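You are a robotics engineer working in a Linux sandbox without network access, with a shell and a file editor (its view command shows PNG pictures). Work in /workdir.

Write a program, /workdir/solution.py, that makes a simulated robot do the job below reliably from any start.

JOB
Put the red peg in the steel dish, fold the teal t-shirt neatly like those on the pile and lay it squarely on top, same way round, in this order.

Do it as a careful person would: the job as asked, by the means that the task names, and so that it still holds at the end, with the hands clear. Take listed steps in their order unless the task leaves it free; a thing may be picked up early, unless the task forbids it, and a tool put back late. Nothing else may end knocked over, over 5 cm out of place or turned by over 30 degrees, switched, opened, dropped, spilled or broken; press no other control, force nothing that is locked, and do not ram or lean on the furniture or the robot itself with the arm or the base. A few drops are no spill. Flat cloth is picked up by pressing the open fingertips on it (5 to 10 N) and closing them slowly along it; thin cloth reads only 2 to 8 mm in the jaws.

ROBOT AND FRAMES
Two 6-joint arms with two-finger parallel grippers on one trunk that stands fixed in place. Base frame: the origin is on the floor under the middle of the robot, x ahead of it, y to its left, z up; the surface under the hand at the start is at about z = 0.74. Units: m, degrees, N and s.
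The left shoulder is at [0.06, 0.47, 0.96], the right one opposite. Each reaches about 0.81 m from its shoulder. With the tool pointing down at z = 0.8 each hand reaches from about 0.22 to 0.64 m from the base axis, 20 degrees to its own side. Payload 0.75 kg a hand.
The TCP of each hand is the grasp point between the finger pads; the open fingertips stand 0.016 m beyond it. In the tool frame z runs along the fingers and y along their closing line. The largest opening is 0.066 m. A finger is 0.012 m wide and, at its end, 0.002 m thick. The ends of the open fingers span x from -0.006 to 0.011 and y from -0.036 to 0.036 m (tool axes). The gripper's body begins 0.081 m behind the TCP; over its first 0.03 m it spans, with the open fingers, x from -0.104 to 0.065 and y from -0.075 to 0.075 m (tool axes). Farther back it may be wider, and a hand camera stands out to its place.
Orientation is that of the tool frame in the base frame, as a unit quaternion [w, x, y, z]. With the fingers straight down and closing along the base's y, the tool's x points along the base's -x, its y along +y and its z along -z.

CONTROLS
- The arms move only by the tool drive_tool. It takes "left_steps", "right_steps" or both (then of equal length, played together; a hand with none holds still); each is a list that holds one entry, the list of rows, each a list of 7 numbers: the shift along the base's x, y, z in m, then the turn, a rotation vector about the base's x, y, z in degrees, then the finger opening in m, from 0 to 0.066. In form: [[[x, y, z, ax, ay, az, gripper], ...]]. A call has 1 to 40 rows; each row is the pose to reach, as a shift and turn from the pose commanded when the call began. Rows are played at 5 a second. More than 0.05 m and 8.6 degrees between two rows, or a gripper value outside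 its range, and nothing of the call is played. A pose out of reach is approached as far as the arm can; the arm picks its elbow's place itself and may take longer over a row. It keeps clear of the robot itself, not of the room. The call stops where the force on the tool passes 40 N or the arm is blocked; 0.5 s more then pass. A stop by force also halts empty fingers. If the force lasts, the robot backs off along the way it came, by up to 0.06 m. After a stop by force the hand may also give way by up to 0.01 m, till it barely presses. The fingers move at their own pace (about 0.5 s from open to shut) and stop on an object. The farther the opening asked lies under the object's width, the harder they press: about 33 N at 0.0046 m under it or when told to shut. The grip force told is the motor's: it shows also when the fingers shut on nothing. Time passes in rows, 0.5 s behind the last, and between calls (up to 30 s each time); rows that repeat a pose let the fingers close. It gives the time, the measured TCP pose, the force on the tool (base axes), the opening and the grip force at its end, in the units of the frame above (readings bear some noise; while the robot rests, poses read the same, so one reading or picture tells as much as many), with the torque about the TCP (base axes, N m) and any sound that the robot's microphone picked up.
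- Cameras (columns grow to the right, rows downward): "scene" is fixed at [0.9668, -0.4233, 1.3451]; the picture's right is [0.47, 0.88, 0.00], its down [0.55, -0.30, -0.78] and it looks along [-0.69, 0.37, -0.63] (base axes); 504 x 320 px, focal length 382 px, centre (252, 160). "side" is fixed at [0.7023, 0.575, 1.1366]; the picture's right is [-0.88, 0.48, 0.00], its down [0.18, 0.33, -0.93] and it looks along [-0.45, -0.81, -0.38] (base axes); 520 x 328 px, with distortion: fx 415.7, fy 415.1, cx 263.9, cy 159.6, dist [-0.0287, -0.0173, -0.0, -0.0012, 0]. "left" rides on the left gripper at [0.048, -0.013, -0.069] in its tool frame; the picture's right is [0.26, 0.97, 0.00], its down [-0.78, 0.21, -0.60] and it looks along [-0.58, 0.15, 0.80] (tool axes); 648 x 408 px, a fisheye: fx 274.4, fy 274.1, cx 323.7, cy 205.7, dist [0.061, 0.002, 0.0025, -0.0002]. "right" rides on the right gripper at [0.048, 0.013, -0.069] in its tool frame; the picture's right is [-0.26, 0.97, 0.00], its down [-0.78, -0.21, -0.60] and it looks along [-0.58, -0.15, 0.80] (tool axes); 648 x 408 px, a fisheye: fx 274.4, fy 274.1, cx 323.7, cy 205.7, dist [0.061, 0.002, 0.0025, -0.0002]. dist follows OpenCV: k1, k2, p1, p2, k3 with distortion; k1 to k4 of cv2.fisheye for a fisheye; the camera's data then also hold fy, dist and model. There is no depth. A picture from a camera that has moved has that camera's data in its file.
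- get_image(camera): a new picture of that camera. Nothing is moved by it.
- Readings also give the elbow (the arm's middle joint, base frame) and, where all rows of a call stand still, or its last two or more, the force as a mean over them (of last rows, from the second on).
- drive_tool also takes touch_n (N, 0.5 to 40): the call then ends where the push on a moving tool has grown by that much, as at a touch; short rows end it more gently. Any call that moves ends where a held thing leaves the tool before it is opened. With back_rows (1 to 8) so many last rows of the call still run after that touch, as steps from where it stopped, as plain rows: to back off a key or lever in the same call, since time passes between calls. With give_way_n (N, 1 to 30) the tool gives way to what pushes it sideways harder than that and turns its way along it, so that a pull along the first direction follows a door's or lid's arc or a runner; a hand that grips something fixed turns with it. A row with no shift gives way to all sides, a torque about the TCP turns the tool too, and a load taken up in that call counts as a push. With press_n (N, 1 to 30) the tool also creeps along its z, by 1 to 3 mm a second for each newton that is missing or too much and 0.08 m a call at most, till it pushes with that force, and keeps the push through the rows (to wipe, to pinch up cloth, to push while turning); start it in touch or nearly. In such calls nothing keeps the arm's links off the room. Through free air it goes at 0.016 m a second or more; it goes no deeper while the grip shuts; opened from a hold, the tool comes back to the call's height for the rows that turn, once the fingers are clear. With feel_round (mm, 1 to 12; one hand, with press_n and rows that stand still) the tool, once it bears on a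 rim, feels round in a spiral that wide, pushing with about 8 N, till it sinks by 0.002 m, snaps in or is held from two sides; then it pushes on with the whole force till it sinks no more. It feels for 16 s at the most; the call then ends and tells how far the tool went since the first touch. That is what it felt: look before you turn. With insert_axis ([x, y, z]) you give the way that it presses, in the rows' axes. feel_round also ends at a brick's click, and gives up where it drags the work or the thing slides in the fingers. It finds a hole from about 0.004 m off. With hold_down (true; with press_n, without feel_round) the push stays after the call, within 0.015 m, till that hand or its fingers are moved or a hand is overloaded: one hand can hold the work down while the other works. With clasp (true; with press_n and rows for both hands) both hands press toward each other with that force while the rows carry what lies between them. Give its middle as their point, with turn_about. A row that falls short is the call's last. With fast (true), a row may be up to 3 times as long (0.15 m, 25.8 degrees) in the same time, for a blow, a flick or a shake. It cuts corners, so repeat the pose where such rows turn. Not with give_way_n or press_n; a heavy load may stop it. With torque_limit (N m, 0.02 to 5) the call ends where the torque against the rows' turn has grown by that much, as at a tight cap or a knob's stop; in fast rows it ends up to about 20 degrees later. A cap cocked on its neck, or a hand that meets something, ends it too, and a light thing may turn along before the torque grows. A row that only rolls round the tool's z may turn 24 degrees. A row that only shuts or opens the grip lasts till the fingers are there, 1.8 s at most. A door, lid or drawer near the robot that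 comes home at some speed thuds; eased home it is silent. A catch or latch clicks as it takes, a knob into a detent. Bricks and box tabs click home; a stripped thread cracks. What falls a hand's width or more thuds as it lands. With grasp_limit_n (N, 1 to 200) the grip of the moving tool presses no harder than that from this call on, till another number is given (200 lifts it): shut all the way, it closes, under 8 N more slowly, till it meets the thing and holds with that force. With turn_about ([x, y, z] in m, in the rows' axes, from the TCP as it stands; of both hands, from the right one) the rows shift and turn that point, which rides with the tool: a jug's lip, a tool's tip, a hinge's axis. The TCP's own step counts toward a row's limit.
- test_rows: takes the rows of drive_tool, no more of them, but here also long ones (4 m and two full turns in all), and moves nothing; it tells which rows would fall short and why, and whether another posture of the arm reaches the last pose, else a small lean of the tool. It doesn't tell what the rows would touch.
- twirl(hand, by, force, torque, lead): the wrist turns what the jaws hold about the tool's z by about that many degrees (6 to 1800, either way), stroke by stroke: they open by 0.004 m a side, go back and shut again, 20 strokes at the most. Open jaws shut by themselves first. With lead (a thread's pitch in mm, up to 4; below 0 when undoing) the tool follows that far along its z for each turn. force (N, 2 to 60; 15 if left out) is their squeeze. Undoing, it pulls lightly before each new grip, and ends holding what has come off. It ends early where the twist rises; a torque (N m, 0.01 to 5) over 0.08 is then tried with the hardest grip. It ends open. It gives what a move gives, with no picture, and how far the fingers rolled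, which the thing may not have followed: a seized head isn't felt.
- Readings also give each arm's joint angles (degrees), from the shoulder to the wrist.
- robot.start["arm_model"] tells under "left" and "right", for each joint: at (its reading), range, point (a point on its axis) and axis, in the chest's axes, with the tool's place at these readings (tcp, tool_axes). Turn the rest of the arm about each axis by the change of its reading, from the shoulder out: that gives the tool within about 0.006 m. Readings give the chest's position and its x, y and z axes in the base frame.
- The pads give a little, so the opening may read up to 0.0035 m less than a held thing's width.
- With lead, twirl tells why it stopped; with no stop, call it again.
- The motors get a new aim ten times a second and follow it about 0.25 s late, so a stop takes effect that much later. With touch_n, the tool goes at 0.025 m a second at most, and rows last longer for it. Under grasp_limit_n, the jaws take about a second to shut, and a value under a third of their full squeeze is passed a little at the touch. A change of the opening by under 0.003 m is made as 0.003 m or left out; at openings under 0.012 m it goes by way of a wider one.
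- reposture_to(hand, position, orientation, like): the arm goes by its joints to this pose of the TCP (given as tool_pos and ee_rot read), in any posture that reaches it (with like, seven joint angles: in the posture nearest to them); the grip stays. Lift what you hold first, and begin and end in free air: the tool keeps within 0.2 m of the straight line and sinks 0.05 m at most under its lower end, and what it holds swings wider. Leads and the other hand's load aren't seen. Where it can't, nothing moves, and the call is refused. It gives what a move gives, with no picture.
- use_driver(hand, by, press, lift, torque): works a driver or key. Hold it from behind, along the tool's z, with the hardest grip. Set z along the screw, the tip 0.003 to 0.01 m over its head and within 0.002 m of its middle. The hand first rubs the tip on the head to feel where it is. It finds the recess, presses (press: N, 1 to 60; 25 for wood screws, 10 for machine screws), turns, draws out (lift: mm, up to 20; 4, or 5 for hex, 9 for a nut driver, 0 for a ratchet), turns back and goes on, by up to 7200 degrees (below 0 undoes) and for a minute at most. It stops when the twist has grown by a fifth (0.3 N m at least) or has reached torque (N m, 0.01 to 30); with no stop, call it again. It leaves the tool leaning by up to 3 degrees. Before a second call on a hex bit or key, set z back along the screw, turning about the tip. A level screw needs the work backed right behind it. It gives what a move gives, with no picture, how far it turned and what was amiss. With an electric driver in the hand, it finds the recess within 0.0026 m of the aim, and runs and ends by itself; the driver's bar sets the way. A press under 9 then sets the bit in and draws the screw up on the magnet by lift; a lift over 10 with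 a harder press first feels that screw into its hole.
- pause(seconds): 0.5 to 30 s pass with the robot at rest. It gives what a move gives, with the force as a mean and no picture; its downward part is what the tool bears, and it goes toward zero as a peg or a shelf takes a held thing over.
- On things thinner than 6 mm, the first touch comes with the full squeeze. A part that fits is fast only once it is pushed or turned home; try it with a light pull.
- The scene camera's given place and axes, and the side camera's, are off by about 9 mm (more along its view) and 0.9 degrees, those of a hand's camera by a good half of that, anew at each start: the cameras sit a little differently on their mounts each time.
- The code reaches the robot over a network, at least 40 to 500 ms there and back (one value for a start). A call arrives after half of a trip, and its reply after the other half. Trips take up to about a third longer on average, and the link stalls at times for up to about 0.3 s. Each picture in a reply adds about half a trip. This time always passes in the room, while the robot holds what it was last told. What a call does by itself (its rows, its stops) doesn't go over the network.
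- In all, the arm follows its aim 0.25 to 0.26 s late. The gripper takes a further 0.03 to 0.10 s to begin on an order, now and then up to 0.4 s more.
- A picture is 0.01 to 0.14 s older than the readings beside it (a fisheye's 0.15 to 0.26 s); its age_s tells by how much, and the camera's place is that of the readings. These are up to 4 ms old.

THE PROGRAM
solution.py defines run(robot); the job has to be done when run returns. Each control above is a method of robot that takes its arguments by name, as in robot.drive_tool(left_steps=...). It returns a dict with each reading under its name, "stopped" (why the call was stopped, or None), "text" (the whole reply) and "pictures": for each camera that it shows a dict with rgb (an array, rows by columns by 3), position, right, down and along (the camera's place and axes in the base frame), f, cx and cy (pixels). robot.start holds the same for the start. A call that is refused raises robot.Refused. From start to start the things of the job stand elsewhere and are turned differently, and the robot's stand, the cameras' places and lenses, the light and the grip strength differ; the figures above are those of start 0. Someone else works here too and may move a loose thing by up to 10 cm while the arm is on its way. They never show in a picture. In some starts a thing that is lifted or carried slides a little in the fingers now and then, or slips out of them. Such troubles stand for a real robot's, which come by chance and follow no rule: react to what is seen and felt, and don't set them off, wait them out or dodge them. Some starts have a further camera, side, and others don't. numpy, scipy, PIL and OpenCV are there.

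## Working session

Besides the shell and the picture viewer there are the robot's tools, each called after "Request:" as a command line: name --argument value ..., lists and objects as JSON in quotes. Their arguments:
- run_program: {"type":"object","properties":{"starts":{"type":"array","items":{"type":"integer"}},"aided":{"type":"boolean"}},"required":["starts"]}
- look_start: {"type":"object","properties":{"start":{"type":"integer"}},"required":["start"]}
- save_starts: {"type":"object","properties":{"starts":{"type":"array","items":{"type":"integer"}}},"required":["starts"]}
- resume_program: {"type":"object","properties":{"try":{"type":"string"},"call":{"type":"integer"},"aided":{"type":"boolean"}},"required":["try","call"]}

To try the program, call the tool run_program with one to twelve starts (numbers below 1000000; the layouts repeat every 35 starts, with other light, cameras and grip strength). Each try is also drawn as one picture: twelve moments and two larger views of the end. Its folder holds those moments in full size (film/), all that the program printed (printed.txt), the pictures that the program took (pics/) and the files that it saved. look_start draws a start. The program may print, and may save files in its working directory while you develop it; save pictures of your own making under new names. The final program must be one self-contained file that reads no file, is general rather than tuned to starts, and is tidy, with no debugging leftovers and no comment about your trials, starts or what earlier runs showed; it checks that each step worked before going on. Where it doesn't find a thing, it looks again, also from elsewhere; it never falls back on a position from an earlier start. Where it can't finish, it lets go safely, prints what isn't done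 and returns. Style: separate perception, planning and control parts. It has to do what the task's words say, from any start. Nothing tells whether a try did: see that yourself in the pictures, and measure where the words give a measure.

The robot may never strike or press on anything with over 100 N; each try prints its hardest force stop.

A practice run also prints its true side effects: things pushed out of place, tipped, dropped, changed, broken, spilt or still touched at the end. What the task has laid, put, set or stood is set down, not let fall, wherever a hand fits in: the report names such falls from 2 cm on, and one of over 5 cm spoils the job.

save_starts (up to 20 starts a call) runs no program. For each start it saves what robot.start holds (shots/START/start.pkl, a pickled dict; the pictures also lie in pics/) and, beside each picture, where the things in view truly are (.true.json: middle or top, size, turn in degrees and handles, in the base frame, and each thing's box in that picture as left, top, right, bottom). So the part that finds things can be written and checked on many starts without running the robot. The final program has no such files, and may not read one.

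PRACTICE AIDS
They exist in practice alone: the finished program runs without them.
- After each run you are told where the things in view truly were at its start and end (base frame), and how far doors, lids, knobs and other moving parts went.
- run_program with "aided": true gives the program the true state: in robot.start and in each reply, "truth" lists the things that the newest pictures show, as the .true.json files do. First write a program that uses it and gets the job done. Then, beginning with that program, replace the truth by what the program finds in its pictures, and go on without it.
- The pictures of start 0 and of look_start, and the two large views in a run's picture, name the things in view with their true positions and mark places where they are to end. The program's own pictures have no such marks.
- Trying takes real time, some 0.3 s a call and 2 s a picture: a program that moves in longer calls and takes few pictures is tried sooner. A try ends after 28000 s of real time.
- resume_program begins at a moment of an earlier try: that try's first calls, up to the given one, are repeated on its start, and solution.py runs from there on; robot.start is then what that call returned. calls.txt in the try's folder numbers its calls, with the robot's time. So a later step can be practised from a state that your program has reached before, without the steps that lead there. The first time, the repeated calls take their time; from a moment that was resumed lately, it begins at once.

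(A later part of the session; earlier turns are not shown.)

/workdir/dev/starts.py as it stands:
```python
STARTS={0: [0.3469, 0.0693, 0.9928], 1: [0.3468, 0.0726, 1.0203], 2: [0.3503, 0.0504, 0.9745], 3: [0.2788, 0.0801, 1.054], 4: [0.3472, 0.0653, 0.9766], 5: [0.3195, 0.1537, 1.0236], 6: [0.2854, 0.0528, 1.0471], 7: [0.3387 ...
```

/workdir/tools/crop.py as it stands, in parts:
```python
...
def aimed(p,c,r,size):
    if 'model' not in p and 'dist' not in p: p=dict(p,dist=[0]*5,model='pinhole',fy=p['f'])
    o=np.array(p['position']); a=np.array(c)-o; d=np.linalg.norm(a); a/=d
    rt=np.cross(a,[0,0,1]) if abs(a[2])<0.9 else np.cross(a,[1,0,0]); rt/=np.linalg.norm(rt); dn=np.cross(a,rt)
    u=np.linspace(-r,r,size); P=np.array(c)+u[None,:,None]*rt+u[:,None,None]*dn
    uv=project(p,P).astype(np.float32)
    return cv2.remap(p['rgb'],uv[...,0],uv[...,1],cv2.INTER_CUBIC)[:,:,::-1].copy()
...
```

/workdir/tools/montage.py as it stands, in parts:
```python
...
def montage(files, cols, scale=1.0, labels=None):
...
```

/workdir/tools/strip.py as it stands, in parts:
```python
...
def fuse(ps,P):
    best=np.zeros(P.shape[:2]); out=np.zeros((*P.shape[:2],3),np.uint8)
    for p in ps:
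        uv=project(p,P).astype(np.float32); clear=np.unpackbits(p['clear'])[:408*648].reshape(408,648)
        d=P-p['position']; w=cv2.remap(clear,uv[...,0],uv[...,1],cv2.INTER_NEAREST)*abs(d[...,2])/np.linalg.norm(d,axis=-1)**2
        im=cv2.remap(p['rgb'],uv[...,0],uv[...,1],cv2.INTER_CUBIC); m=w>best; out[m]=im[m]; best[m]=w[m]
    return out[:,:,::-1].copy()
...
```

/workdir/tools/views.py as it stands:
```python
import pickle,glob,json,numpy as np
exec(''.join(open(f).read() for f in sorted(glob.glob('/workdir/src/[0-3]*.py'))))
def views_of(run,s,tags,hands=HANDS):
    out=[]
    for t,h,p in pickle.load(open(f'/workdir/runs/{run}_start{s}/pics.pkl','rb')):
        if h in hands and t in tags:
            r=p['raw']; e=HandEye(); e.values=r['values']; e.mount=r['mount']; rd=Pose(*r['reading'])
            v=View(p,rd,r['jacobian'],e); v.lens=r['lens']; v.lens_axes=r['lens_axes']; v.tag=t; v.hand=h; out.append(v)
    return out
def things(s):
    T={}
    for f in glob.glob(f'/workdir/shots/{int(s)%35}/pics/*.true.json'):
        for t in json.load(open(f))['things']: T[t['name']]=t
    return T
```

```bash
cd /workdir; ls runs | tail -5; ls queue; cat src/10_see.py src/11_things.py
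```

```text
014_start22
014_start23
015_start14
016_start19
017_start0
1798079778711368234.json.015_start14
1798079778733060819.json.016_start19
1798079778753958104.json.017_start0
# ======================================================================================
# Perception
# ======================================================================================

# A finger's outline near its end, and a hull of all of it, from its inner face (tool axes).
FINGER_EDGES = np.array([[(-0.0145, 0.0037, -0.025), (-0.0005, 0, 0.016)],
                         [(-0.0005, 0, 0.016), (0.009, 0, 0.016)],
                         [(0.009, 0.002, 0.016), (0.0183, 0.0167, -0.025)]])
FINGER_HULLS = (
    np.vstack([FINGER_EDGES.reshape(-1, 3), [(-0.032, 0.008, -0.075), (0.026, 0.03, -0.06), (0.026, 0.006, -0.06)]]),
    np.array([(x, y, z) for x in (-0.02, 0.021) for y, z in
              ((0.012, -0.025), (0.021, -0.024), (0.04, -0.03), (0.052, -0.05), (0.05, -0.08), (0.01, -0.08))]))

# The right half of a t-shirt's outline, from the middle of its hem to the nape.
HALF_SHIRT = np.array([(0, 0), (0, -0.167), (0.261, -0.167), (0.247, -0.207), (0.338, -0.259), (0.347, -0.253),
                       (0.40, -0.167), (0.438, -0.072), (0.452, -0.054), (0.442, -0.04), (0.437, -0.02), (0.436, 0)])
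SHIRT = np.vstack([HALF_SHIRT, HALF_SHIRT[-2:0:-1] * [1, -1]])


class HandEye:
    """How a hand and its camera truly lie, against what the motors tell."""

    # Likely sizes of the joints' offsets and of their sag (degrees), and of the arm's own shift (m).
    SPREADS = [1, 1, 1, 2.5, 2, 2.5] + [0.7, 0.7, 0.7, 1.0] + [0.006] * 3

    def __init__(self):
        self.values = np.zeros(len(self.SPREADS))
        self.mount = np.zeros(3)

    def error(self, jacobian):
        offsets = self.values[:6] + np.r_[0, self.values[6:10], 0] * jacobian[2] / 0.4
        return jacobian @ np.radians(offsets) + np.r_[self.values[10:], 0, 0, 0]


class View:
    """One picture of a hand's fisheye camera."""

    def __init__(self, picture, reading, jacobian, eye):
        self.rgb = picture["rgb"]
        self.reading, self.jacobian, self.eye = reading, jacobian, eye
        self.focal = np.array([picture["f"], picture.get("fy", picture["f"])])
        self.centre = np.array([picture["cx"], picture["cy"]])
        self.distortion = np.array(picture["dist"][:4])
        self.lens = (np.array(picture["position"]) - reading.tcp) @ reading.axes
        self.lens_axes = np.array([picture[key] for key in ("right", "down", "along")]) @ reading.axes
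        self.colour = cv2.GaussianBlur(self.rgb.astype(np.float32), (0, 0), 0.8)
        self._clear = None

    @property
    def pose(self):
        return nudged(self.reading, self.eye.error(self.jacobian))

    def _bend(self, angle):
        return 1 + sum(k * angle ** (2 * i + 2) for i, k in enumerate(self.distortion))

    def pixels_of_tool(self, points):
        ray = (points - self.lens - self.eye.mount) @ self.lens_axes.T
        radius = np.maximum(np.linalg.norm(ray[..., :2], axis=-1, keepdims=True), 1e-9)
        angle = np.minimum(np.arctan2(radius, ray[..., 2:]), 1.9)
        return ray[..., :2] / radius * angle * self._bend(angle) * self.focal + self.centre

    def pixels(self, points):
        pose = self.pose
        return self.pixels_of_tool((points - pose.tcp) @ pose.axes)

    def tool_rays(self, pixels):
        flat = (pixels - self.centre) / self.focal
        bent = np.maximum(np.linalg.norm(flat, axis=-1, keepdims=True), 1e-9)
        angle = bent
        for _ in range(6):
            angle = bent / self._bend(angle)
        return np.concatenate([flat / bent * np.sin(angle), np.cos(angle)], -1) @ self.lens_axes

    def cast(self, tool_rays):
        """The lens's place and these rays in the base frame."""
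        pose = self.pose
        return pose.tcp + pose.axes @ (self.lens + self.eye.mount), tool_rays @ pose.axes.T

    @property
    def clear(self):
        """Mask of the pixels that show neither the own fingers nor the lens's dark rim."""
        if self._clear is None:
            hidden = np.zeros(self.rgb.shape[:2], np.uint8)
            share = np.linspace(0, 1, 7)[:, None, None, None]
            for hull in FINGER_HULLS:
                for side in (-1, 1):
                    corners = (hull + [0, self.reading.opening / 2, 0]) * [1, side, 1]
                    lines = (corners[:, None] * share + corners * (1 - share)).reshape(-1, 3)
                    cv2.fillConvexPoly(hidden, cv2.convexHull(self.pixels_of_tool(lines).astype(np.int32)), 1)
            rows, columns = np.indices(hidden.shape)
            hidden[np.hypot(columns - self.centre[0], rows - self.centre[1]) > 0.48 * hidden.shape[1]] = 1
            hidden[[0, -1]] = 1
            self._clear = cv2.dilate(hidden, np.ones((11, 11))) == 0
        return self._clear

    def teal(self):
        red, green, blue = np.moveaxis(self.colour, -1, 0)
        return (np.minimum(green, blue) - red) / (green + 12) > 0.2

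    def red(self):
        red, green, blue = np.moveaxis(self.colour, -1, 0)
        return (red - np.maximum(green, blue) > 0.26 * (red + 12)) & (green - blue < 0.3 * (red - blue))

    def warm(self):
        red, _, blue = np.moveaxis(self.colour, -1, 0)
        return red - blue > 0.33 * (red + 12)

    def glints(self):
        """How far each pixel is on a thin, bright and colourless line (0 to 1)."""
        light = np.log(self.colour.mean(-1) + 10)
        ridge = cv2.morphologyEx(light, cv2.MORPH_TOPHAT, cv2.getStructuringElement(cv2.MORPH_ELLIPSE, (11, 11)))
        coloured = cv2.dilate((self.warm() | self.teal()).astype(np.uint8), np.ones((7, 7))) > 0
        return np.where(coloured, 0, np.clip(ridge / 0.15 - 0.3, 0, 1))

    def border(self, mask, count=300):
        """Rays (tool axes) through the border of a mask's large blobs, where nothing hides it."""
        contours = cv2.findContours(mask.astype(np.uint8), cv2.RETR_EXTERNAL, cv2.CHAIN_APPROX_NONE)[0]
        points = np.vstack([c[:, 0] for c in contours if cv2.contourArea(c) > 300] + [np.zeros((0, 2), int)])
        value = self.colour.max(-1)
        robot = (value < 0.45 * np.median(value[self.clear])) & ~mask
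        robot = cv2.dilate(cv2.morphologyEx(robot.astype(np.uint8), cv2.MORPH_OPEN, np.ones((7, 7))), np.ones((9, 9)))
        points = points[(self.clear & (robot == 0))[points[:, 1], points[:, 0]]]
        rays = self.tool_rays(points.astype(float))
        rays = rays[self.cast(rays)[1][:, 2] < -0.25]
        return rays[::max(1, len(rays) // count)]

    def sample(self, image, points):
        """An image's values at points of the room, and whether each is in plain sight."""
        pixel = np.round(self.pixels(points)).astype(int)
        column = np.clip(pixel[..., 0], 0, image.shape[1] - 1)
        row = np.clip(pixel[..., 1], 0, image.shape[0] - 1)
        return image[row, column], self.clear[row, column]


def on_level(lens, rays, z):
    return lens[:2] + rays[..., :2] * (z - lens[2]) / np.minimum(rays[..., 2:], -0.05)


def lifted(points, z):
    return np.concatenate([points, np.full_like(points[..., :1], z)], -1)


def find_mount(views):
    """The camera's offset on its hand, from where the open fingers show against the brighter room."""
    view = views[0]
    light = np.log(np.max([v.colour.max(-1) for v in views], 0) + 10)
    share = np.linspace(0.08, 0.92, 12)[:, None]
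    points, normals = [], []
    for side in (-1, 1):
        edges = (FINGER_EDGES + [0, view.reading.opening / 2, 0]) * [1, side, 1]
        inside = view.pixels_of_tool(edges.mean((0, 1)))
        for start, end in edges:
            points.append(start + share * (end - start))
            pixel = view.pixels_of_tool(points[-1])
            normal = np.gradient(pixel, axis=0)[:, ::-1] * [1, -1]
            normal *= np.sign(((pixel - inside) * normal).sum(1, keepdims=True))
            normals.append(normal / np.linalg.norm(normal, axis=1, keepdims=True))
    points, normals = np.vstack(points), np.vstack(normals)
    grid = np.indices((9, 9, 9)).reshape(3, -1).T - 4
    offset = np.zeros(3)
    for step, reach in ((0.0025, 5.0), (0.001, 2.5), (0.0004, 1.5)):
        offsets = offset + grid * step
        pixel = view.pixels_of_tool(points - offsets[:, None])
        outer, inner = (map_coordinates(light, np.moveaxis((pixel + k * normals)[..., ::-1], -1, 0), order=1,
                                        mode="nearest") for k in (reach, -reach))
        score = np.clip(outer - inner, -0.6, 0.6).mean(1) - 160 * (offsets ** 2).sum(1)
        offset = offsets[score.argmax()]
    return view.eye.mount + offset


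class Plan:
    """A grid over the table, on which what several views show is put together."""

    def __init__(self, frame=Frame((0, 0), 0), s=(0.1, 0.86), t=(-0.7, 0.6), cell=0.004):
        self.frame, self.cell = frame, cell
        self.local = np.stack(np.meshgrid(np.arange(*s, cell), np.arange(*t, cell), indexing="ij"), -1)
        self.points = frame.place(self.local)

    def votes(self, views, masks, z):
        """From 1 where all views show their mask to -1 where none does; 0 where unseen."""
        total, weight = np.zeros((2, *self.points.shape[:2]))
        points = lifted(self.points, z)
        for view, mask in zip(views, masks):
            hit, seen = view.sample(mask, points)
            ray = points - view.cast(np.zeros(3))[0]
            share = seen * (np.abs(ray[..., 2]) / np.linalg.norm(ray, axis=-1)) ** 4
            total += share * (2.0 * hit - 1)
            weight += share
        return (total / (weight + 0.01)).astype(np.float32)

    def disc(self, radius):
        return cv2.getStructuringElement(cv2.MORPH_ELLIPSE, (2 * round(radius / self.cell) + 1,) * 2)

    def stamp(self, polygon, angle, line=0.0):
        """A polygon, or its edge as a line so wide, drawn round the middle of a kernel that sums to 1."""
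        half = int((np.linalg.norm(polygon, axis=1).max() + line) / self.cell) + 2
        kernel = np.zeros((2 * half + 1,) * 2, np.float32)
        corners = Frame((0, 0), angle - self.frame.angle).place(polygon) / self.cell + half
        corners = [np.round(16 * corners[:, ::-1]).astype(np.int32)]
        if line:
            cv2.polylines(kernel, corners, True, 1, round(line / self.cell), shift=4)
        else:
            cv2.fillPoly(kernel, corners, 1, shift=4)
        return kernel / kernel.sum()

    def best(self, scores_at, angles):
        """The frame with the highest score among all cells and angles, and that score."""
        best = (None, -np.inf)
        for angle in angles:
            scores = scores_at(angle)
            cell = np.unravel_index(scores.argmax(), scores.shape)
            if scores[cell] > best[1]:
                best = (Frame(self.points[cell], angle), float(scores[cell]))
        return best

    def best_match(self, votes, polygon, angles):
        """The frame in which a polygon covers the votes best."""
        middle = (polygon.max(0) + polygon.min(0)) / 2
        frame, _ = self.best(lambda angle: mean_under(self.stamp(polygon - middle, angle), votes), angles)
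        return frame.moved(*-middle)


def mean_under(kernel, grid):
    return cv2.filter2D(grid, -1, kernel, borderType=cv2.BORDER_CONSTANT)


def plan_round(spot, reach, cell):
    return Plan(Frame(spot, 0), (-reach, reach), (-reach, reach), cell)


def misses(view, rays, frame, polygon, height=0.0, base=TABLE):
    """By about how many pixels rays pass outside the silhouette of a polygon of some height."""
    lens, rays = view.cast(rays)
    levels = (0.002,) if height == 0 else np.linspace(0.002, height - 0.002, 2 + int(height / 0.02))
    gap = np.min([outside_by(frame.local(on_level(lens, rays, base + z)), polygon) for z in levels], 0)
    return gap * view.focal[0] * np.abs(rays[:, 2]) ** 1.5 / (lens[2] - base)


def fit(errors, spreads, widths=(12, 4, 1.5)):
    """Values near zero (within their spreads) that make most of the pixel errors small."""
    spreads = np.array(spreads, float)
    values = np.zeros(len(spreads))
    for width in widths:
        def residuals(x):
            error = errors(x * spreads)
            return np.r_[0.3 * np.sign(error) * np.sqrt(np.log1p((error / width) ** 2)) * 1.5, x]
        values = least_squares(residuals, values, diff_step=None, max_nfev=25, xtol=1e-3, ftol=1e-4).x
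    return values * spreads


def calibrate(views, eyes):
    """Find the spread-out shirt and both hands' errors together; gives it and the fit's quality."""
    masks = [view.teal() for view in views]
    plan = Plan()
    guess = plan.best_match(plan.votes(views, masks, TABLE), SHIRT, range(-180, 180, 6))
    borders = [view.border(mask, 120) for view, mask in zip(views, masks)]

    def adopt(x):
        for eye, values in zip(eyes, np.split(x[4:], len(eyes))):
            eye.values = values
        return guess.moved(x[0], x[1], x[2], (0.22, 0)), 1 + x[3]

    def errors(x):
        frame, scale = adopt(x)
        return np.concatenate([misses(v, b, frame, SHIRT * scale) for v, b in zip(views, borders)])

    x = fit(errors, [0.05, 0.05, 10, 0.01] + HandEye.SPREADS * len(eyes))
    return Garment(*adopt(x)), np.mean(np.abs(errors(x)) < 2.5)


class Garment:
    """The shirt as it lies: its frame (at the middle of the hem, toward the collar) and its folds.

    A fold is told by where it passes the two ends of the part that is left: "left" and "right" by
    their t at the hem and at the shoulder, "waist" by its s at the right and at the left.
    """

    def __init__(self, frame, scale, folds=None):
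        self.frame, self.scale, self.folds = frame, scale, dict(folds or {})
        self.length = SHIRT[:, 0].max() * scale

    def but(self, frame=None, **folds):
        return Garment(frame or self.frame, self.scale, {**self.folds, **folds})

    def folded(self, width, length):
        """This shirt as it lies when it is folded to a size."""
        return self.but(left=np.full(2, width / 2), right=np.full(2, -width / 2), waist=np.full(2, self.length - length))

    @property
    def width(self):
        return np.mean(self.folds["left"] - self.folds["right"])

    @property
    def folded_length(self):
        return self.length - np.mean(self.folds["waist"])

    @property
    def middle(self):
        """The frame at the middle of the folded shirt."""
        return self.frame.moved(self.length - self.folded_length / 2, np.mean([self.folds["left"], self.folds["right"]]))

    @property
    def thickness(self):
        return (0.0, 0.010, 0.012, 0.028)[len(self.folds)]

    @property
    def outline(self):
        outline = SHIRT * self.scale
        for name, (a, b) in self.folds.items():
            line = {"left": ((self.length, b), (0, a)), "right": ((0, a), (self.length, b)),
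                    "waist": ((b, 0.1), (a, -0.1))}[name]
            outline = cut(outline, *line)
        return outline


def align(views, guess, near=None, reach=0.03, slack=0.015, base=TABLE, radius=0.1, swivel=2):
    """Fit a garment to what the views show, or only round one of its points; gives it and the fit's quality."""
    pivot = guess.outline.mean(0) if near is None else np.array(near)
    borders = []
    for view in views:
        rays = view.border(view.teal(), 600)
        if near is not None:
            rays = rays[np.linalg.norm(guess.frame.local(on_level(*view.cast(rays), base)) - pivot, axis=1) < radius]
        borders.append(rays[::max(1, len(rays) // 200)])
    if sum(map(len, borders)) < 20:
        return guess, 0.0

    def adopt(x):
        folds = {name: fold + x[3 + 2 * i:5 + 2 * i] for i, (name, fold) in enumerate(guess.folds.items())}
        return guess.but(guess.frame.moved(*x[:3], pivot), **folds)

    def errors(x):
        shirt = adopt(x)
        outline = shirt.outline
        return np.concatenate([misses(view, rays, shirt.frame, outline, shirt.thickness, base)
                               for view, rays in zip(views, borders)])

    spreads = [reach, reach, 8 if near is None else swivel] + [slack] * 2 * len(guess.folds)
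    x = fit(errors, spreads, (15, 5, 2) if near is None else (25, 8, 4))
    return adopt(x), np.mean(np.abs(errors(x)) < (4 if near is None else 8))


def search(views, guess, angles=range(-30, 31, 3)):
    """Find a garment anywhere on the table, turned about as guessed."""
    plan = Plan()
    votes = plan.votes(views, [view.teal() for view in views], TABLE + guess.thickness / 2)
    frame = plan.best_match(votes, guess.outline, [guess.frame.angle + angle for angle in angles])
    return align(views, guess.but(frame))


PEG_LENGTH, PEG_HEIGHT = 0.08, 0.016
DISH_RIM = rounded_rectangle(0.127, 0.097, 0.02)
DISH_HEIGHT = 0.027


def find_peg(views, near=None, floor=TABLE):
    """The frame of a red blob of the peg's size that is no part of a larger thing, or None."""
    plan = Plan(cell=0.002) if near is None else plan_round(near, 0.18, 0.0015)
    z = floor + PEG_HEIGHT / 2
    red = plan.votes(views, [view.red() for view in views], z) > 0.05
    warm = plan.votes(views, [view.warm() for view in views], z) > 0.05
    count, labels = cv2.connectedComponents(cv2.morphologyEx(red.astype(np.uint8), cv2.MORPH_CLOSE, plan.disc(0.008)))
    found = []
    for label in range(1, count):
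        blob = (labels == label).astype(np.uint8)
        points = plan.points[blob > 0]
        if len(points) * plan.cell ** 2 < 0.0004:
            continue
        frame = Frame(points.mean(0), bearing(np.linalg.svd(points - points.mean(0), full_matrices=False)[2][0]))
        low, high = np.percentile(frame.local(points), (1, 99), axis=0)
        length, width = high - low
        crowd = warm[cv2.dilate(blob, plan.disc(0.018)) > cv2.dilate(blob, plan.disc(0.008))].mean()
        if 0.05 < length < 0.11 and width < 0.035 and crowd < 0.25:
            found.append((abs(length - PEG_LENGTH) + 0.2 * crowd, frame.moved(*(low + high) / 2)))
    return min(found, key=lambda pair: pair[0])[1] if found else None


def find_dish(views, near=None):
    """The frame of the steel dish, by its gleaming rim, or None."""
    plan = Plan(cell=0.003) if near is None else plan_round(near, 0.2, 0.0015)
    z = TABLE + DISH_HEIGHT
    seen = plan.votes(views, [view.clear for view in views], z)
    gleam = cv2.GaussianBlur(plan.votes(views, [view.glints() for view in views], z) + seen, (0, 0), 1.0) / 2
    frame, score = plan.best(lambda angle: mean_under(plan.stamp(DISH_RIM, angle, 0.003), gleam)
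                             - mean_under(plan.stamp(DISH_RIM * 1.3, angle, 0.006), gleam), range(0, 180, 4))
    find_dish.score = score
    return frame if score > 0.15 else None


class Pile:
    """The pile's top shirt, as a folded garment, and the level that it offers."""

    def __init__(self, shirt, top):
        self.shirt, self.top = shirt, top


def seams(views, frame, z):
    """How strongly thin dark lines, as of a collar, show in a patch round a frame."""
    points = lifted(Plan(frame, (-0.025, 0.025), (-0.05, 0.05), 0.002).points, z)
    depths = []
    for view in views:
        green, seen = view.sample(view.colour[..., 1], points)
        if seen.all():
            light = cv2.GaussianBlur(np.log(green + 10), (0, 0), 1.0)
            depths.append(np.mean(cv2.morphologyEx(light, cv2.MORPH_BLACKHAT, np.ones((13, 13))) ** 2))
    return np.mean(depths) if depths else np.nan


def find_pile(views, scale, known=None):
    """Find the pile and measure its shirts, or find a known pile again; None if it is not seen."""
    masks = [view.warm() for view in views]
    shirt = Garment(None, scale).folded(0.19 * scale, 0.23 * scale) if known is None else known.shirt
    height = 0.06 if known is None else known.top - TABLE
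    plan = Plan()
    angles = range(-180, 180, 4) if known is None else shirt.frame.angle + np.arange(-32, 33, 4)
    guess = plan.best_match(plan.votes(views, masks, TABLE + height - 0.01), shirt.outline, angles)
    middle = (shirt.length - shirt.folded_length / 2, 0)
    if known is None:
        front, back = (seams(views, guess.moved(middle[0] + s, 0), TABLE + height) for s in (0.055, -0.055))
        log('  seams', round(front * 1e3, 2), round(back * 1e3, 2))
        if not max(front, back) > 2 * min(back, front):
            return None
        guess = guess.moved(0, 0, 0 if front > back else 180, middle)
    borders = []
    for view, mask in zip(views, masks):
        rays = view.border(mask, 600)
        rays = rays[outside_by(guess.local(on_level(*view.cast(rays), TABLE + height / 2)), shirt.outline) < 0.06]
        borders.append(rays[::max(1, len(rays) // 120)])
    if sum(map(len, borders)) < 40:
        return None

    def adopt(x):
        sized = shirt.folded(shirt.width + x[3], shirt.folded_length + x[4])
        return Pile(sized.but(guess.moved(*x[:3], middle)), TABLE + height + x[5])

    def errors(x):
        pile = adopt(x)
        return np.concatenate([misses(view, rays, pile.shirt.frame, pile.shirt.outline, pile.top - TABLE)
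                               for view, rays in zip(views, borders)])

    spreads = [0.03, 0.03, 8] + ([0.01, 0.01, 0.006] if known is None else [0.001] * 3)
    x = fit(errors, spreads, (10, 4))
    return adopt(x) if np.mean(1 / (1 + (errors(x) / 3) ** 2)) > 0.4 else None
```

```bash
cd /workdir; cat tools/crop.py tools/top.py; cat dev/var.py dev/dbg.py; nproc; uptime
```

```text
import sys,pickle,glob; sys.path.insert(0,'tools')
from geo import *; from montage import montage
# crop.py run starts cols size x,y,z,r  tag:cam[:index] ...   virtual pinhole view aimed at a point ('P' = pile)
from views import things
def aimed(p,c,r,size):
    if 'model' not in p and 'dist' not in p: p=dict(p,dist=[0]*5,model='pinhole',fy=p['f'])
    o=np.array(p['position']); a=np.array(c)-o; d=np.linalg.norm(a); a/=d
    rt=np.cross(a,[0,0,1]) if abs(a[2])<0.9 else np.cross(a,[1,0,0]); rt/=np.linalg.norm(rt); dn=np.cross(a,rt)
    u=np.linspace(-r,r,size); P=np.array(c)+u[None,:,None]*rt+u[:,None,None]*dn
    uv=project(p,P).astype(np.float32)
    return cv2.remap(p['rgb'],uv[...,0],uv[...,1],cv2.INTER_CUBIC)[:,:,::-1].copy()
if __name__=='__main__':
    run,starts,cols,size=sys.argv[1],sys.argv[2].split(','),int(sys.argv[3]),int(sys.argv[4]); ims=[];labs=[]
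    for s in starts:
        A=pickle.load(open(f'runs/{run}_start{s}/pics.pkl','rb')); pile=things(s.split('_')[0])['folded orange t-shirt']['centre']
        for spec in sys.argv[5:]:
            t,cam,i,box=spec.split(':'); b=box.split(',')
            if b[0]=='P': c=np.array(pile)+[0,0,float(b[1])]; r=float(b[2])
            else: c=list(map(float,b[:3])); r=float(b[3])
            L=[p for tag,k,p in A if tag==t and k==cam]
            ims.append(aimed(L[int(i)],c,r,size) if len(L)>max(int(i),-int(i)-1) else np.zeros((size,size,3),np.uint8)); labs.append(f'{s} {t}')
    cv2.imwrite('viz/m1.png',montage(ims,cols,1.0,labs))
import sys,pickle; sys.path.insert(0,'tools')
from geo import *; from montage import montage
# top.py run starts cols scale x0,x1,y0,y1[,z] tag...
def fuse(ps,box,z,res=0.001):
    x0,x1,y0,y1=box; X,Y=np.meshgrid(np.arange(x1,x0,-res),np.arange(y1,y0,-res),indexing='ij'); P=np.stack([X,Y,np.full_like(X,z)],-1)
    best=np.zeros(X.shape); out=np.zeros((*X.shape,3),np.uint8)
    for p in ps:
        uv=project(p,P).astype(np.float32); clear=np.unpackbits(p['clear'])[:408*648].reshape(408,648)
        d=P-p['position']; w=cv2.remap(clear,uv[...,0],uv[...,1],cv2.INTER_NEAREST)*abs(d[...,2])/np.linalg.norm(d,axis=-1)**2
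        im=cv2.remap(p['rgb'],uv[...,0],uv[...,1],cv2.INTER_CUBIC); m=w>best; out[m]=im[m]; best[m]=w[m]
    out=out[:,:,::-1].copy()
    for x in np.arange(np.ceil(x0*10),x1*10)/10:
        for y in np.arange(np.ceil(y0*10),y1*10)/10: cv2.circle(out,(int((y1-y)/res),int((x1-x)/res)),1,(0,0,255),-1)
    return out
if __name__=='__main__':
    run,starts,cols,scale=sys.argv[1],sys.argv[2].split(','),int(sys.argv[3]),float(sys.argv[4]); box=list(map(float,sys.argv[5].split(','))); z=box[4] if len(box)>4 else 0.748
    ims=[];labs=[]
    for s in starts:
        A=pickle.load(open(f'runs/{run}_start{s}/pics.pkl','rb'))
        for t in sys.argv[6:]:
            ims.append(fuse([p for tag,c,p in A if tag==t and c!='scene'],box[:4],z)); labs.append(f'{s} {t}')
    cv2.imwrite('viz/m1.png',montage(ims,cols,scale,labs))
VAR={12:dict(),13:dict(hang=-35,hb=0.02),14:dict(psag=0.0,hb=0.026,spread=0.009),15:dict(hang=-35,psag=0.0,pb=0.035,hb=0.02,spread=0.009),
16:dict(dip=0.025,drag=0.03,hb=0.026,sf=8),17:dict(dip=0.025,drag=0.03,hang=-35,spread=0.009,sf=8),18:dict(dip=0.025,drag=0.03,psag=0.0,hb=0.02,sf=8),19:dict(dip=0.025,drag=0.03,pb=0.035,hb=0.026,spread=0.009,sf=8),
20:dict(pb=0.028,hb=0.026),21:dict(hang=-48,dip=0.02,drag=0.02,hb=0.02),22:dict(dip=0.025,drag=0.03,hang=0,psag=0.0,pb=0.038,hb=0.026,spread=0.009,sf=4),23:dict(pb=0.035,hang=-25,hb=0.04,spread=0.009,sf=4)}
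import pickle,time
LOG=open('log.txt','w')
def log(*a): print(*a,file=LOG,flush=True)
BODY=np.array([[x,y,z] for x,yy in((-0.104,0.04),(-0.03,0.075),(0.065,0.075)) for y in(-yy,yy) for z in(-0.081,-0.111)])
PICS=[]; TAG=['']
def tag(t): TAG[0]=t; log('==',t)
def truth(r,name):
    for t in r.get('truth',[]):
        if t['name']==name: return t
_cf=Arm.command_for
def cf(s,pose):
    c=_cf(s,pose); q=s.aim_joints; e=np.linalg.norm(s.chain.forward(q)[0]+s.eye.error(s.aim_jacobian)[:3]-pose.tcp)
    if not hasattr(s,'n'): s.n=0
    s.n+=(e>0.006 or abs(q[5])>168)
    if s.n>12: return c
    if e>0.006 or q[1]>67.5 or q[2]<12: log('  UNREACHABLE',s.hand,np.round(pose.tcp,3),round(e,3),q.round())
    if abs(q[4])<15: log('  WRIST',s.hand,np.round(pose.tcp,3),q.round())
    if abs(q[5])>168: log('  ROLL',s.hand,np.round(pose.tcp,3),q.round())
    B=pose.tcp+BODY@pose.axes.T
    if ((B[:,0]<0.162)&(B[:,2]<0.905)).any(): log('  PLATE',s.hand,np.round(pose.tcp,3))
    if B[:,2].min()<0.755: log('  TABLE',s.hand,np.round(pose.tcp,3))
    return c
Arm.command_for=cf
JL=[]; ROWS={}; _rf=Arm.rows_for
def rf(s,poses):
    r=_rf(s,poses); ROWS[s.hand].append(r); return r
Arm.rows_for=rf
_mv=Rig.move; NCALL=[0]
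def mv(s,paths,**kw):
    pre={h:tuple(s[h].reading) for h in paths}
    for h in paths: ROWS[h]=[]
    ok=_mv(s,paths,**kw); r=s.reply
    for h in paths:
        a=s[h]; log(f"t={r['clock']:.1f} {h} tip {np.round(a.tip,3)} err {np.round((a.pose.tcp-a.aim.tcp)*1000)} dR {np.round(turn_between(a.aim.axes,a.pose.axes),1)} F {a.force} w {r[h+'_width']}")
    for h in paths: JL.append((h,kw.get('press_n',0),ok,s[h].joints,s[h].aim_joints,s[h].lag.copy(),s[h].jacobian[2],pre[h],ROWS[h]))
    ex=[l for l in r['text'].split('\n') if l and not l.startswith(('clock','left_','right_','chest','left joints','right joints','stops so far'))and 'stops so far' not in l]
    if ex or not ok: log('  !!',ok,r['stopped'],ex)
    return ok
Rig.move=mv
_vw=Rig.view
def vw(s,hand,reply=None):
    v=_vw(s,hand,reply); PICS.append((TAG[0],hand,v)); sh=truth(s.shown,'teal t-shirt')
    if sh and str(sh)!=getattr(s,'lastsh',''): s.lastsh=str(sh); log('  truth',{k:x for k,x in sh.items() if k not in('name','corners','box')})
    return v
Rig.view=vw
def scene(rig):
    r=rig.robot.get_image(camera='scene')
    if 'pictures' in r: PICS.append((TAG[0],'scene',r['pictures']['scene']))
def dump():
    out=[]
    for t,h,v in PICS:
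        if isinstance(v,dict): out.append((t,h,v)); continue
        p=v.pose; A=v.lens_axes@p.axes.T
        out.append((t,h,dict(rgb=v.rgb,position=v.cast(np.zeros(3))[0],right=A[0],down=A[1],along=A[2],f=v.focal[0],fy=v.focal[1],cx=v.centre[0],cy=v.centre[1],dist=v.distortion,model='fisheye',clear=np.packbits(v.clear),
            raw=dict(reading=tuple(v.reading),jacobian=v.jacobian,lens=v.lens,lens_axes=v.lens_axes,values=v.eye.values,mount=v.eye.mount))))
    pickle.dump(out,open('pics.pkl','wb')); pickle.dump(JL,open('joints.pkl','wb'))
def show(g,q=None): log('  SHIRT',g.frame.origin.round(3),round(g.frame.angle,1),{k:np.round(v,3).tolist() for k,v in g.folds.items()},'q',q and round(q,2))
def which(robot):
    return min(STARTS,key=lambda k:np.abs(np.array(STARTS[k])-robot.start['left_tool_pos']).sum())
def run(robot):
    import traceback
    try: main(robot)
    except Exception:
        log(traceback.format_exc()); print('EXC',traceback.format_exc().split('\n')[-2])
    finally: dump()
def report(j):
    f=lambda F:F and (F.origin.round(3).tolist(),round(F.angle))
    log('  THINGS peg',f(j.peg),'dish',f(j.dish),'pile',j.pile and (f(j.pile.shirt.middle),np.round([j.pile.shirt.width,j.pile.shirt.folded_length,j.pile.top],3)))
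def main(robot):
    V.update(VAR.get(which(robot),{})); log(V); Job(robot).do()
2
 03:50:10 up  7:06,  0 users,  load average: 0.00, 0.00, 0.00
```

```bash
cd /workdir; cat > tools/multi.py <<'E'
import sys,pickle; sys.path.insert(0,'tools')
from crop import *; from top import fuse
# multi.py size run_start,... : hanging views, laying, end
size=int(sys.argv[1]); ims=[];labs=[]
for rs in sys.argv[2].split(','):
    run,s=rs.split('_'); A=pickle.load(open(f'runs/{run}_start{s}/pics.pkl','rb')); pile=np.array(things(s)['folded orange t-shirt']['centre'])
    g=lambda t,c:[p for tag,k,p in A if tag==t and k==c]
    blank=np.zeros((size,size,3),np.uint8)
    H=g('hanging','scene'); Lg=g('laying','scene')
    ims.append(aimed(H[0],[0.39,-0.01,0.91],0.16,size) if H else blank)
    ims.append(aimed(H[1],pile+[0.1,0.03,0.12],0.17,size) if len(H)>1 else blank)
    ims.append(aimed(Lg[0],pile+[0,0,0.07],0.17,size) if Lg else blank)
    E=g('end','right')
    ims.append(cv2.resize(fuse(E[:2],[pile[0]-0.17,pile[0]+0.17,pile[1]-0.17,pile[1]+0.17],0.815),(size,size)) if E else blank)
    labs+=[rs,'','','']
cv2.imwrite('viz/m1.png',montage(ims,int(sys.argv[3]) if len(sys.argv)>3 else 4,1.0,labs))
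E
python3 tools/multi.py 360 015_14,016_19,017_0
```

```text
(no output)
```

View /workdir/viz/m1.png

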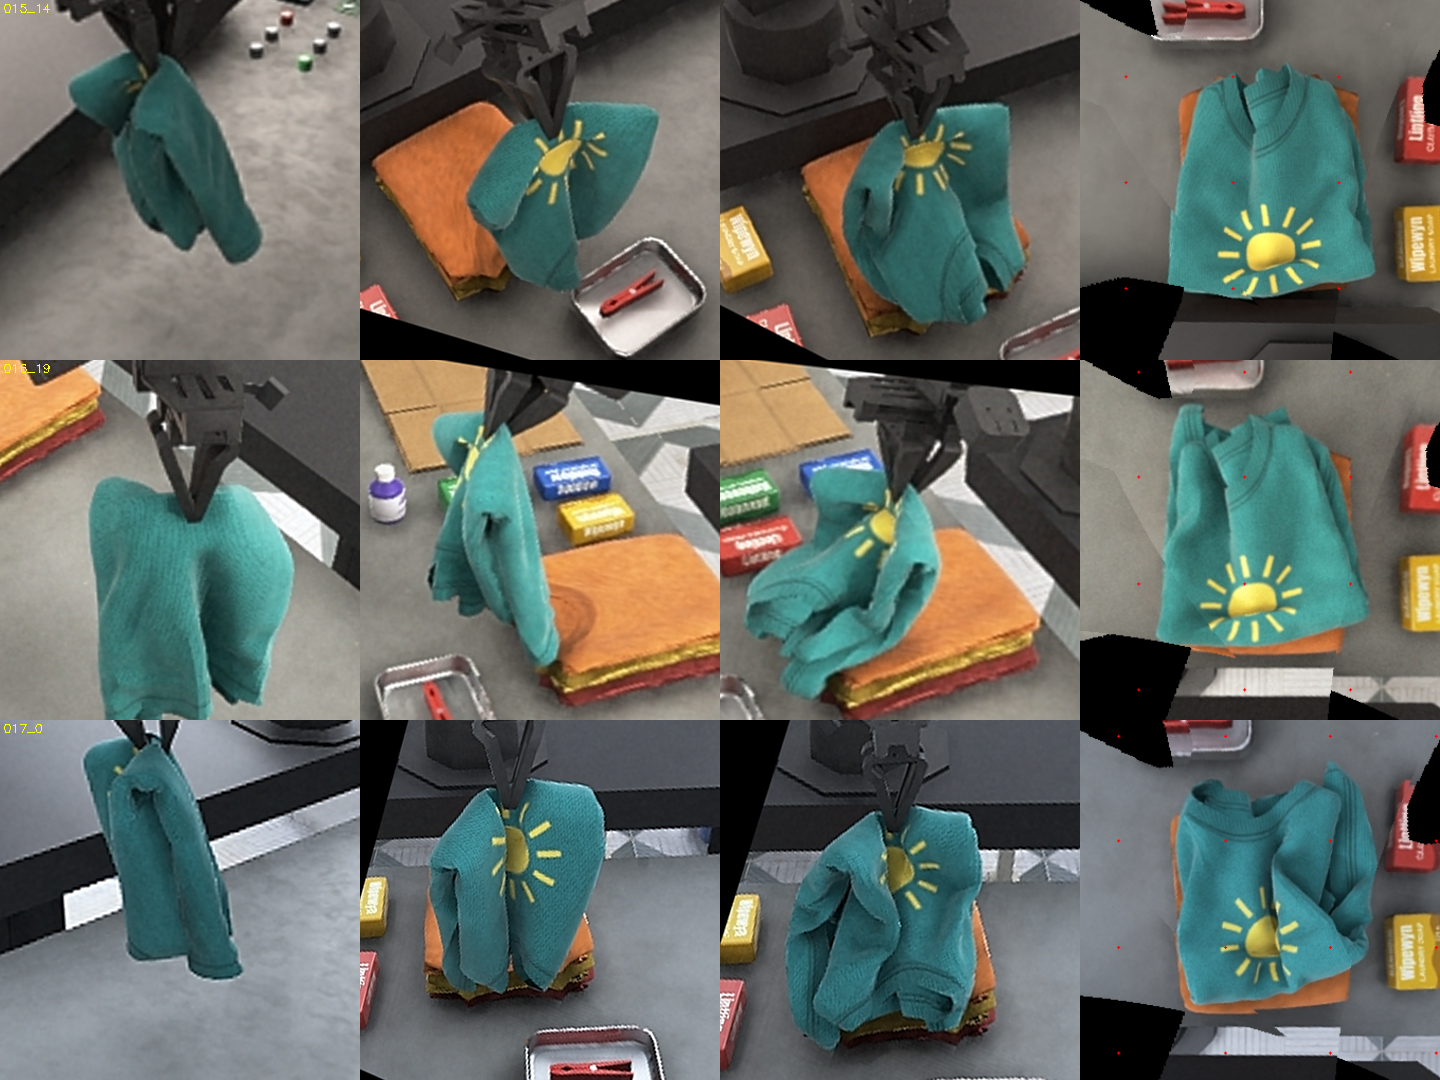

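```bash
cd /workdir; for s in 12 13 14 16 17 18 19 20 21 22 23; do echo -n "$s: "; grep -A12 '^== half$' runs/014_start$s/log.txt | grep SHIRT | head -1; done; sed -n '/^== slide3/,/^== pile/p' runs/014_start14/log.txt | cut -c1-220; cat tools/dry.py; cat tools/mk.sh; python3 - <<'E'
import sys; sys.path.insert(0,'tools')
from views import things
import numpy as np
P=np.array([things(str(s))['folded orange t-shirt']['centre'] for s in range(35)]); print(np.sort(P[:,1]).round(3)); print(np.sort(P[:,0]).round(3))
E
```

```text
12:   SHIRT [ 0.182 -0.348] 64.6 {'left': [0.092, 0.102], 'right': [-0.101, -0.085], 'waist': [0.23, 0.226]} q 0.73
13:   SHIRT [ 0.202 -0.324] 58.6 {'left': [0.124, 0.091], 'right': [-0.084, -0.092], 'waist': [0.231, 0.24]} q 0.86
14:   SHIRT [ 0.233 -0.342] 68.3 {'left': [0.106, 0.09], 'right': [-0.099, -0.099], 'waist': [0.217, 0.227]} q 0.89
16:   SHIRT [ 0.202 -0.309] 56.6 {'left': [0.104, 0.091], 'right': [-0.076, -0.094], 'waist': [0.221, 0.228]} q 0.85
17:   SHIRT [ 0.204 -0.366] 69.5 {'left': [0.084, 0.109], 'right': [-0.089, -0.096], 'waist': [0.241, 0.239]} q 0.73
18:   SHIRT [ 0.191 -0.331] 56.0 {'left': [0.091, 0.115], 'right': [-0.078, -0.087], 'waist': [0.229, 0.233]} q 0.74
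19:   SHIRT [ 0.207 -0.302] 57.0 {'left': [0.084, 0.106], 'right': [-0.079, -0.096], 'waist': [0.221, 0.217]} q 0.86
20:   SHIRT [ 0.216 -0.331] 56.1 {'left': [0.11, 0.099], 'right': [-0.074, -0.094], 'waist': [0.225, 0.237]} q 0.85
21:   SHIRT [ 0.205 -0.311] 56.3 {'left': [0.109, 0.102], 'right': [-0.085, -0.086], 'waist': [0.223, 0.224]} q 0.86
22:   SHIRT [ 0.161 -0.298] 57.2 {'left': [0.081, 0.09], 'right': [-0.088, -0.099], 'waist': [0.229, 0.234]} q 0.8
23:   SHIRT [ 0.179 -0.372] 63.3 {'left': [0.067, 0.098], 'right': [-0.12, -0.101], 'waist': [0.255, 0.248]} q 0.76
== slide3
t=120.9 left tip [0.347 0.312 0.84 ] err [-3.  5. -6.] dR [ 1.5  0.3 -0.6] F [ 3.4 -2.7  5. ] w 0.0
t=120.9 right tip [ 0.324 -0.073  0.843] err [-1. -5. -3.] dR [-0.5  0.2  0.5] F [1.8 4.1 5.5] w 0.0
t=122.2 left tip [0.346 0.31  0.757] err [-4.  3. -1.] dR [ 0.8 -0.1  0.1] F [ 0.9 -1.2  5.6] w 0.0
t=122.2 right tip [ 0.324 -0.072  0.758] err [-2. -4. -0.] dR [-0.1  0.1  0.5] F [2.8 3.4 5.2] w 0.0
t=123.2 left tip [0.345 0.307 0.747] err [-4.  1.  1.] dR [ 0.   0.3 -0.1] F [-7.8  2.5 14.3] w 0.0
t=123.2 right tip [ 0.323 -0.074  0.746] err [-2. -5. -0.] dR [-0.4  0.4  0.4] F [ -6.  -10.4   8.7] w 0.0
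t=126.5 left tip [0.602 0.25  0.748] err [ 3. -3.  1.] dR [-0.9  0.1 -0.8] F [16.7 -8.6  3. ] w 0.0
t=126.5 right tip [ 0.38  -0.058  0.747] err [3. 4. 1.] dR [ 0.3 -1.  -0.4] F [-13.1 -15.7  11.7] w 0.0
t=127.6 left tip [0.595 0.251 0.821] err [-4. -1. 14.] dR [-0.6  1.6 -0.7] F [-2.2  0.4 -7.2] w 0.0
t=127.6 right tip [ 0.382 -0.061  0.807] err [5. 1. 1.] dR [-0.4 -0.4 -0.9] F [-3.3 -2.3 -6.6] w 0.0
== strip
t=131.1 left tip [0.475 0.243 1.05 ] err [ 3. -1. 10.] dR [ 0.1 -1.5  0.8] F [10.8 -5.1  6.5] w 0.0661
t=131.1 right tip [ 0.348 -0.055  1.052] err [-0.  6. 11.] dR [-0.7 -0.9 -0.2] F [-19.3 -24.4 -14.9] w 0.0661
  SHIRT [ 0.376 -0.1  ] 56.4 {'left': [0.111, 0.123], 'right': [-0.074, -0.073]} q 0.9
t=137.8 left tip [ 0.314 -0.028  0.909] err [-2. -3. -2.] dR [ 1.8  1.9 -0.2] F [-6.5 14.9 -0.4] w 0.0661
t=137.8 right tip [ 0.531 -0.204  0.907] err [-3.  2. -4.] dR [-0.4  0.5  0.5] F [-31.6 -14.3  -5.3] w 0.0661
== half hover
t=140.0 left tip [ 0.306 -0.043  0.797] err [ 1.  3. -1.] dR [ 1.3  0.1 -0.1] F [-2.2 11.5  3.6] w 0.0661
t=140.0 right tip [ 0.419 -0.128  0.793] err [-5. -3. -5.] dR [-0.6  0.2 -0.6] F [13.5  9.3 -4.1] w 0.0661
  local left [6. 3.]
  local right [3. 3.]
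t=142.1 left tip [ 0.311 -0.037  0.77 ] err [-0.  6. -3.] dR [1.  0.1 0. ] F [ 1.8 -3.8  4.9] w 0.041
t=142.1 right tip [ 0.426 -0.12   0.773] err [-0.  2.  0.] dR [ 0.4 -0.8  0.2] F [-15.2 -12.6   3.7] w 0.041
t=142.9 left tip [ 0.311 -0.039  0.759] err [-0.  4. -3.] dR [ 0.6  0.  -0. ] F [ 0.2 -0.1  3.7] w 0.041
t=142.9 right tip [ 0.423 -0.12   0.761] err [-3.  2. -1.] dR [0.2 0.1 0.6] F [-13.2 -10.5   4.7] w 0.041
t=144.0 left tip [ 0.31  -0.038  0.751] err [0. 0. 0.] dR [0. 0. 0.] F [-6.4 16.6  6.6] w 0.041
t=144.0 right tip [ 0.425 -0.12   0.75 ] err [0. 0. 0.] dR [0. 0. 0.] F [-5.6 -3.9  5.5] w 0.041
  !! False None ["left hand out of reach, approached as far as the arm can: row 2 (row 2: the arm would meet the robot's body; short by 0.004 m and 0.0 degrees)"]
t=147.2 left tip [ 0.322 -0.038  0.751] err [  9. -25.   1.] dR [-4.  -1.9 -1.7] F [  3.4 -17.2  10.4] w 0.0065
t=147.2 right tip [ 0.438 -0.11   0.749] err [ 2. -0. -1.] dR [-0.5 -0.3 -0.7] F [-13.3 -11.2  13.6] w 0.0042
== half pinch
t=151.5 left tip [ 0.227 -0.119  1.008] err [  8. -14.   6.] dR [-1.3 -1.2 -0. ] F [-3.3 26.3 -8.2] w 0.0046
t=151.5 right tip [ 0.357 -0.196  0.996] err [ 6. -1. -5.] dR [-1.1 -0.1  0. ] F [13.8 13.3  4. ] w 0.0042
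== half lifted
  SHIRT [ 0.133 -0.304] 48.3 {'left': [0.111, 0.123], 'right': [-0.074, -0.075]} q 0.93
  dragged [-0.304  0.089] guess 0.283 far [0.409 0.043]
t=157.4 left tip [0.314 0.066 0.767] err [-8.  2. -2.] dR [-0.5  1.   0.1] F [ 3.1 -6.4  5.8] w 0.0046
t=157.4 right tip [ 0.429 -0.04   0.767] err [-12.   1.  -2.] dR [0.1 1.4 0.4] F [19.2 22.9 -5.6] w 0.0042
== half over
t=160.1 left tip [0.342 0.085 0.83 ] err [-0. -2. -0.] dR [ 0.2  0.7 -0.4] F [-1.6  1.8 -9.4] w 0.0163
t=160.1 right tip [ 0.469 -0.021  0.846] err [ 7. -1. 16.] dR [-0.1 -1.6 -0.6] F [-12.5 -12.2  -3.2] w 0.016
t=162.8 left tip [0.382 0.219 0.992] err [ 2. -1.  2.] dR [ 0.9 -0.8  0.2] F [-2.4  0.7 -8.6] w 0.0661
t=162.8 right tip [ 0.423 -0.153  0.981] err [ 4. -3. -9.] dR [-1.   0.9 -0.1] F [ 9.3  8.8 -1.3] w 0.0661
== half
t=167.1 left tip [0.387 0.136 1.039] err [-2. -4. -2.] dR [ 2.2  1.1 -0.2] F [-8.6 10.  -4. ] w 0.0661
t=167.1 right tip [ 0.254 -0.084  1.037] err [-1.  2. -4.] dR [-0.5  0.1 -0.1] F [ 9.9 15.4  4.2] w 0.0661
  SHIRT [ 0.233 -0.342] 68.3 {'left': [0.106, 0.09], 'right': [-0.099, -0.099], 'waist': [0.217, 0.227]} q 0.89
== pile
# offline check: perfect robot, perception stubbed out
import sys,os,pickle,numpy as np,importlib.util,json,glob
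from scipy.spatial.transform import Rotation as Rot
class Fake:
    class Refused(Exception): pass
    def __init__(s,k,S):
        s.start=pickle.load(open(f'/workdir/shots/{k}/start.pkl','rb')); s.T={}; s.S=S
        for f in glob.glob(f'/workdir/shots/{k}/pics/*.true.json'):
            for t in json.load(open(f))['things']: s.T[t['name']]=t
        s.r=dict(s.start); s.r['text']=''; s.r['stopped']=None; s.K={h:S.Chain(s.start,h) for h in S.HANDS}
    def drive_tool(s,left_steps=None,right_steps=None,**kw):
        r=dict(s.r); tr={}
        for h,st in(('left',left_steps),('right',right_steps)):
            q=r[h+'_ee_rot']; R=Rot.from_quat([*q[1:],q[0]]); p=np.array(r[h+'_tool_pos']); tr[h]=[(p,R)]*40
            if st:
                a=np.array(st[0]); n=len(a); assert n<=40
                assert np.linalg.norm(np.diff(np.vstack([np.zeros(3),a[:,:3]]),axis=0),axis=1).max()<=0.05
                tr[h]=[(p+x[:3],Rot.from_rotvec(x[3:6],degrees=True)*R) for x in a]
                j=np.array(r[h+'_joint angles'])[[0,1,3,4,5,6]]
                for p,R in tr[h][::3]+tr[h][-1:]: j=s.K[h].inverse(s.S.Pose(p,R.as_matrix(),0),j)[0]
                r[h+'_joint angles']=np.insert(j,2,0)
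                r[h+'_tool_pos']=p.tolist(); q=R.as_quat(); r[h+'_ee_rot']=[q[3],*q[:3]]; r[h+'_width']=max(0.003,a[-1,6])
        B=np.array([[x,y,z] for x,yy in((-0.104,0.04),(-0.06,0.04),(-0.03,0.075),(0.02,0.075),(0.065,0.075)) for y in(-yy,0,yy) for z in(-0.081,-0.115,-0.15)]+[[0,y,z] for y in(-.036,.036) for z in(0.016,-0.03)])
        g=min(np.linalg.norm((tr['left'][i][0]+tr['left'][i][1].apply(B))[:,None]-(tr['right'][i][0]+tr['right'][i][1].apply(B)),axis=-1).min() for i in range(n))
        if g<0.04: s.S.log('  HANDS CLOSE',round(g,3))
        r['clock']+=n*0.2+0.6; s.r=r; return r
    def get_image(s,camera): return {'pictures':s.start['pictures'],'text':''}
    def pause(s,seconds): return s.r
for k in map(int,sys.argv[1].split(',')):
    os.chdir('/tmp'); sp=importlib.util.spec_from_file_location('S','/workdir/solution.py'); S=importlib.util.module_from_spec(sp); sp.loader.exec_module(S)
    f=Fake(k,S); sh=f.T['teal t-shirt']; oc=np.array(sh['own_corners'])[:,:2]; hem=(oc[0]+oc[1])/2
    S.Arm.LAG=np.zeros(6); S.dump=lambda:0; S.find_mount=lambda v:np.zeros(3); S.FAKE=f
    S.calibrate=lambda v,e:(S.Garment(S.Frame(hem,S.bearing(np.array(sh['neck'][:2])-hem)),1.0),1.0)
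    S.align=lambda v,g,**k:(g,1.0); S.search=lambda v,g,*a,**k:(g,1.0)
    if os.path.exists('/workdir/tools/stubs.py'): exec(open('/workdir/tools/stubs.py').read())
    S.run(f); t=''; bad={}
    for l in open('/tmp/log.txt').read().split('\n'):
        if l.startswith('=='): t=l
        if l.startswith(('  UNR','  PLA','  TAB','  HAN','  WRI','  ROL')): bad.setdefault((t,*l.split()[:2]),[]).append(l)
    print('start',k,'clock %.0f'%f.r['clock']); [print('  ',k[0],len(b),b[len(b)//2]) for k,b in bad.items()]
#!/bin/bash
cd /workdir; cat src/[0-4]*.py dev/starts.py dev/dbg.py "$@" > solution.py
[-0.445 -0.435 -0.434 -0.433 -0.426 -0.424 -0.423 -0.422 -0.418 -0.417
 -0.415 -0.411 -0.411 -0.408 -0.406 -0.406 -0.404 -0.404 -0.403 -0.402
 -0.401 -0.401 -0.397 -0.396 -0.39  -0.377 -0.376 -0.367 -0.359 -0.359
 -0.354 -0.352 -0.348 -0.343 -0.328]
[0.294 0.294 0.297 0.297 0.299 0.302 0.303 0.304 0.307 0.307 0.34  0.341
 0.341 0.341 0.342 0.343 0.343 0.344 0.344 0.344 0.344 0.345 0.347 0.348
 0.349 0.349 0.349 0.351 0.352 0.353 0.353 0.354 0.354 0.356 0.358]
```

```bash
cd /workdir; python3 tools/strip.py 014 12,13,14,16,17,18,19,20,21,22,23 6 1.0 0.18,0.48,0.13,0.762 half; which gcc g++ cc clang; python3 -c "import mujoco" ; python3 -c "import numba"
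```

```text
which: no gcc in (/usr/local/sbin:/usr/local/bin:/usr/sbin:/usr/bin:/sbin:/bin)
which: no g++ in (/usr/local/sbin:/usr/local/bin:/usr/sbin:/usr/bin:/sbin:/bin)
which: no cc in (/usr/local/sbin:/usr/local/bin:/usr/sbin:/usr/bin:/sbin:/bin)
which: no clang in (/usr/local/sbin:/usr/local/bin:/usr/sbin:/usr/bin:/sbin:/bin)
Traceback (most recent call last):
  File "<string>", line 1, in <module>
    import numba
ModuleNotFoundError: No module named 'numba'
```

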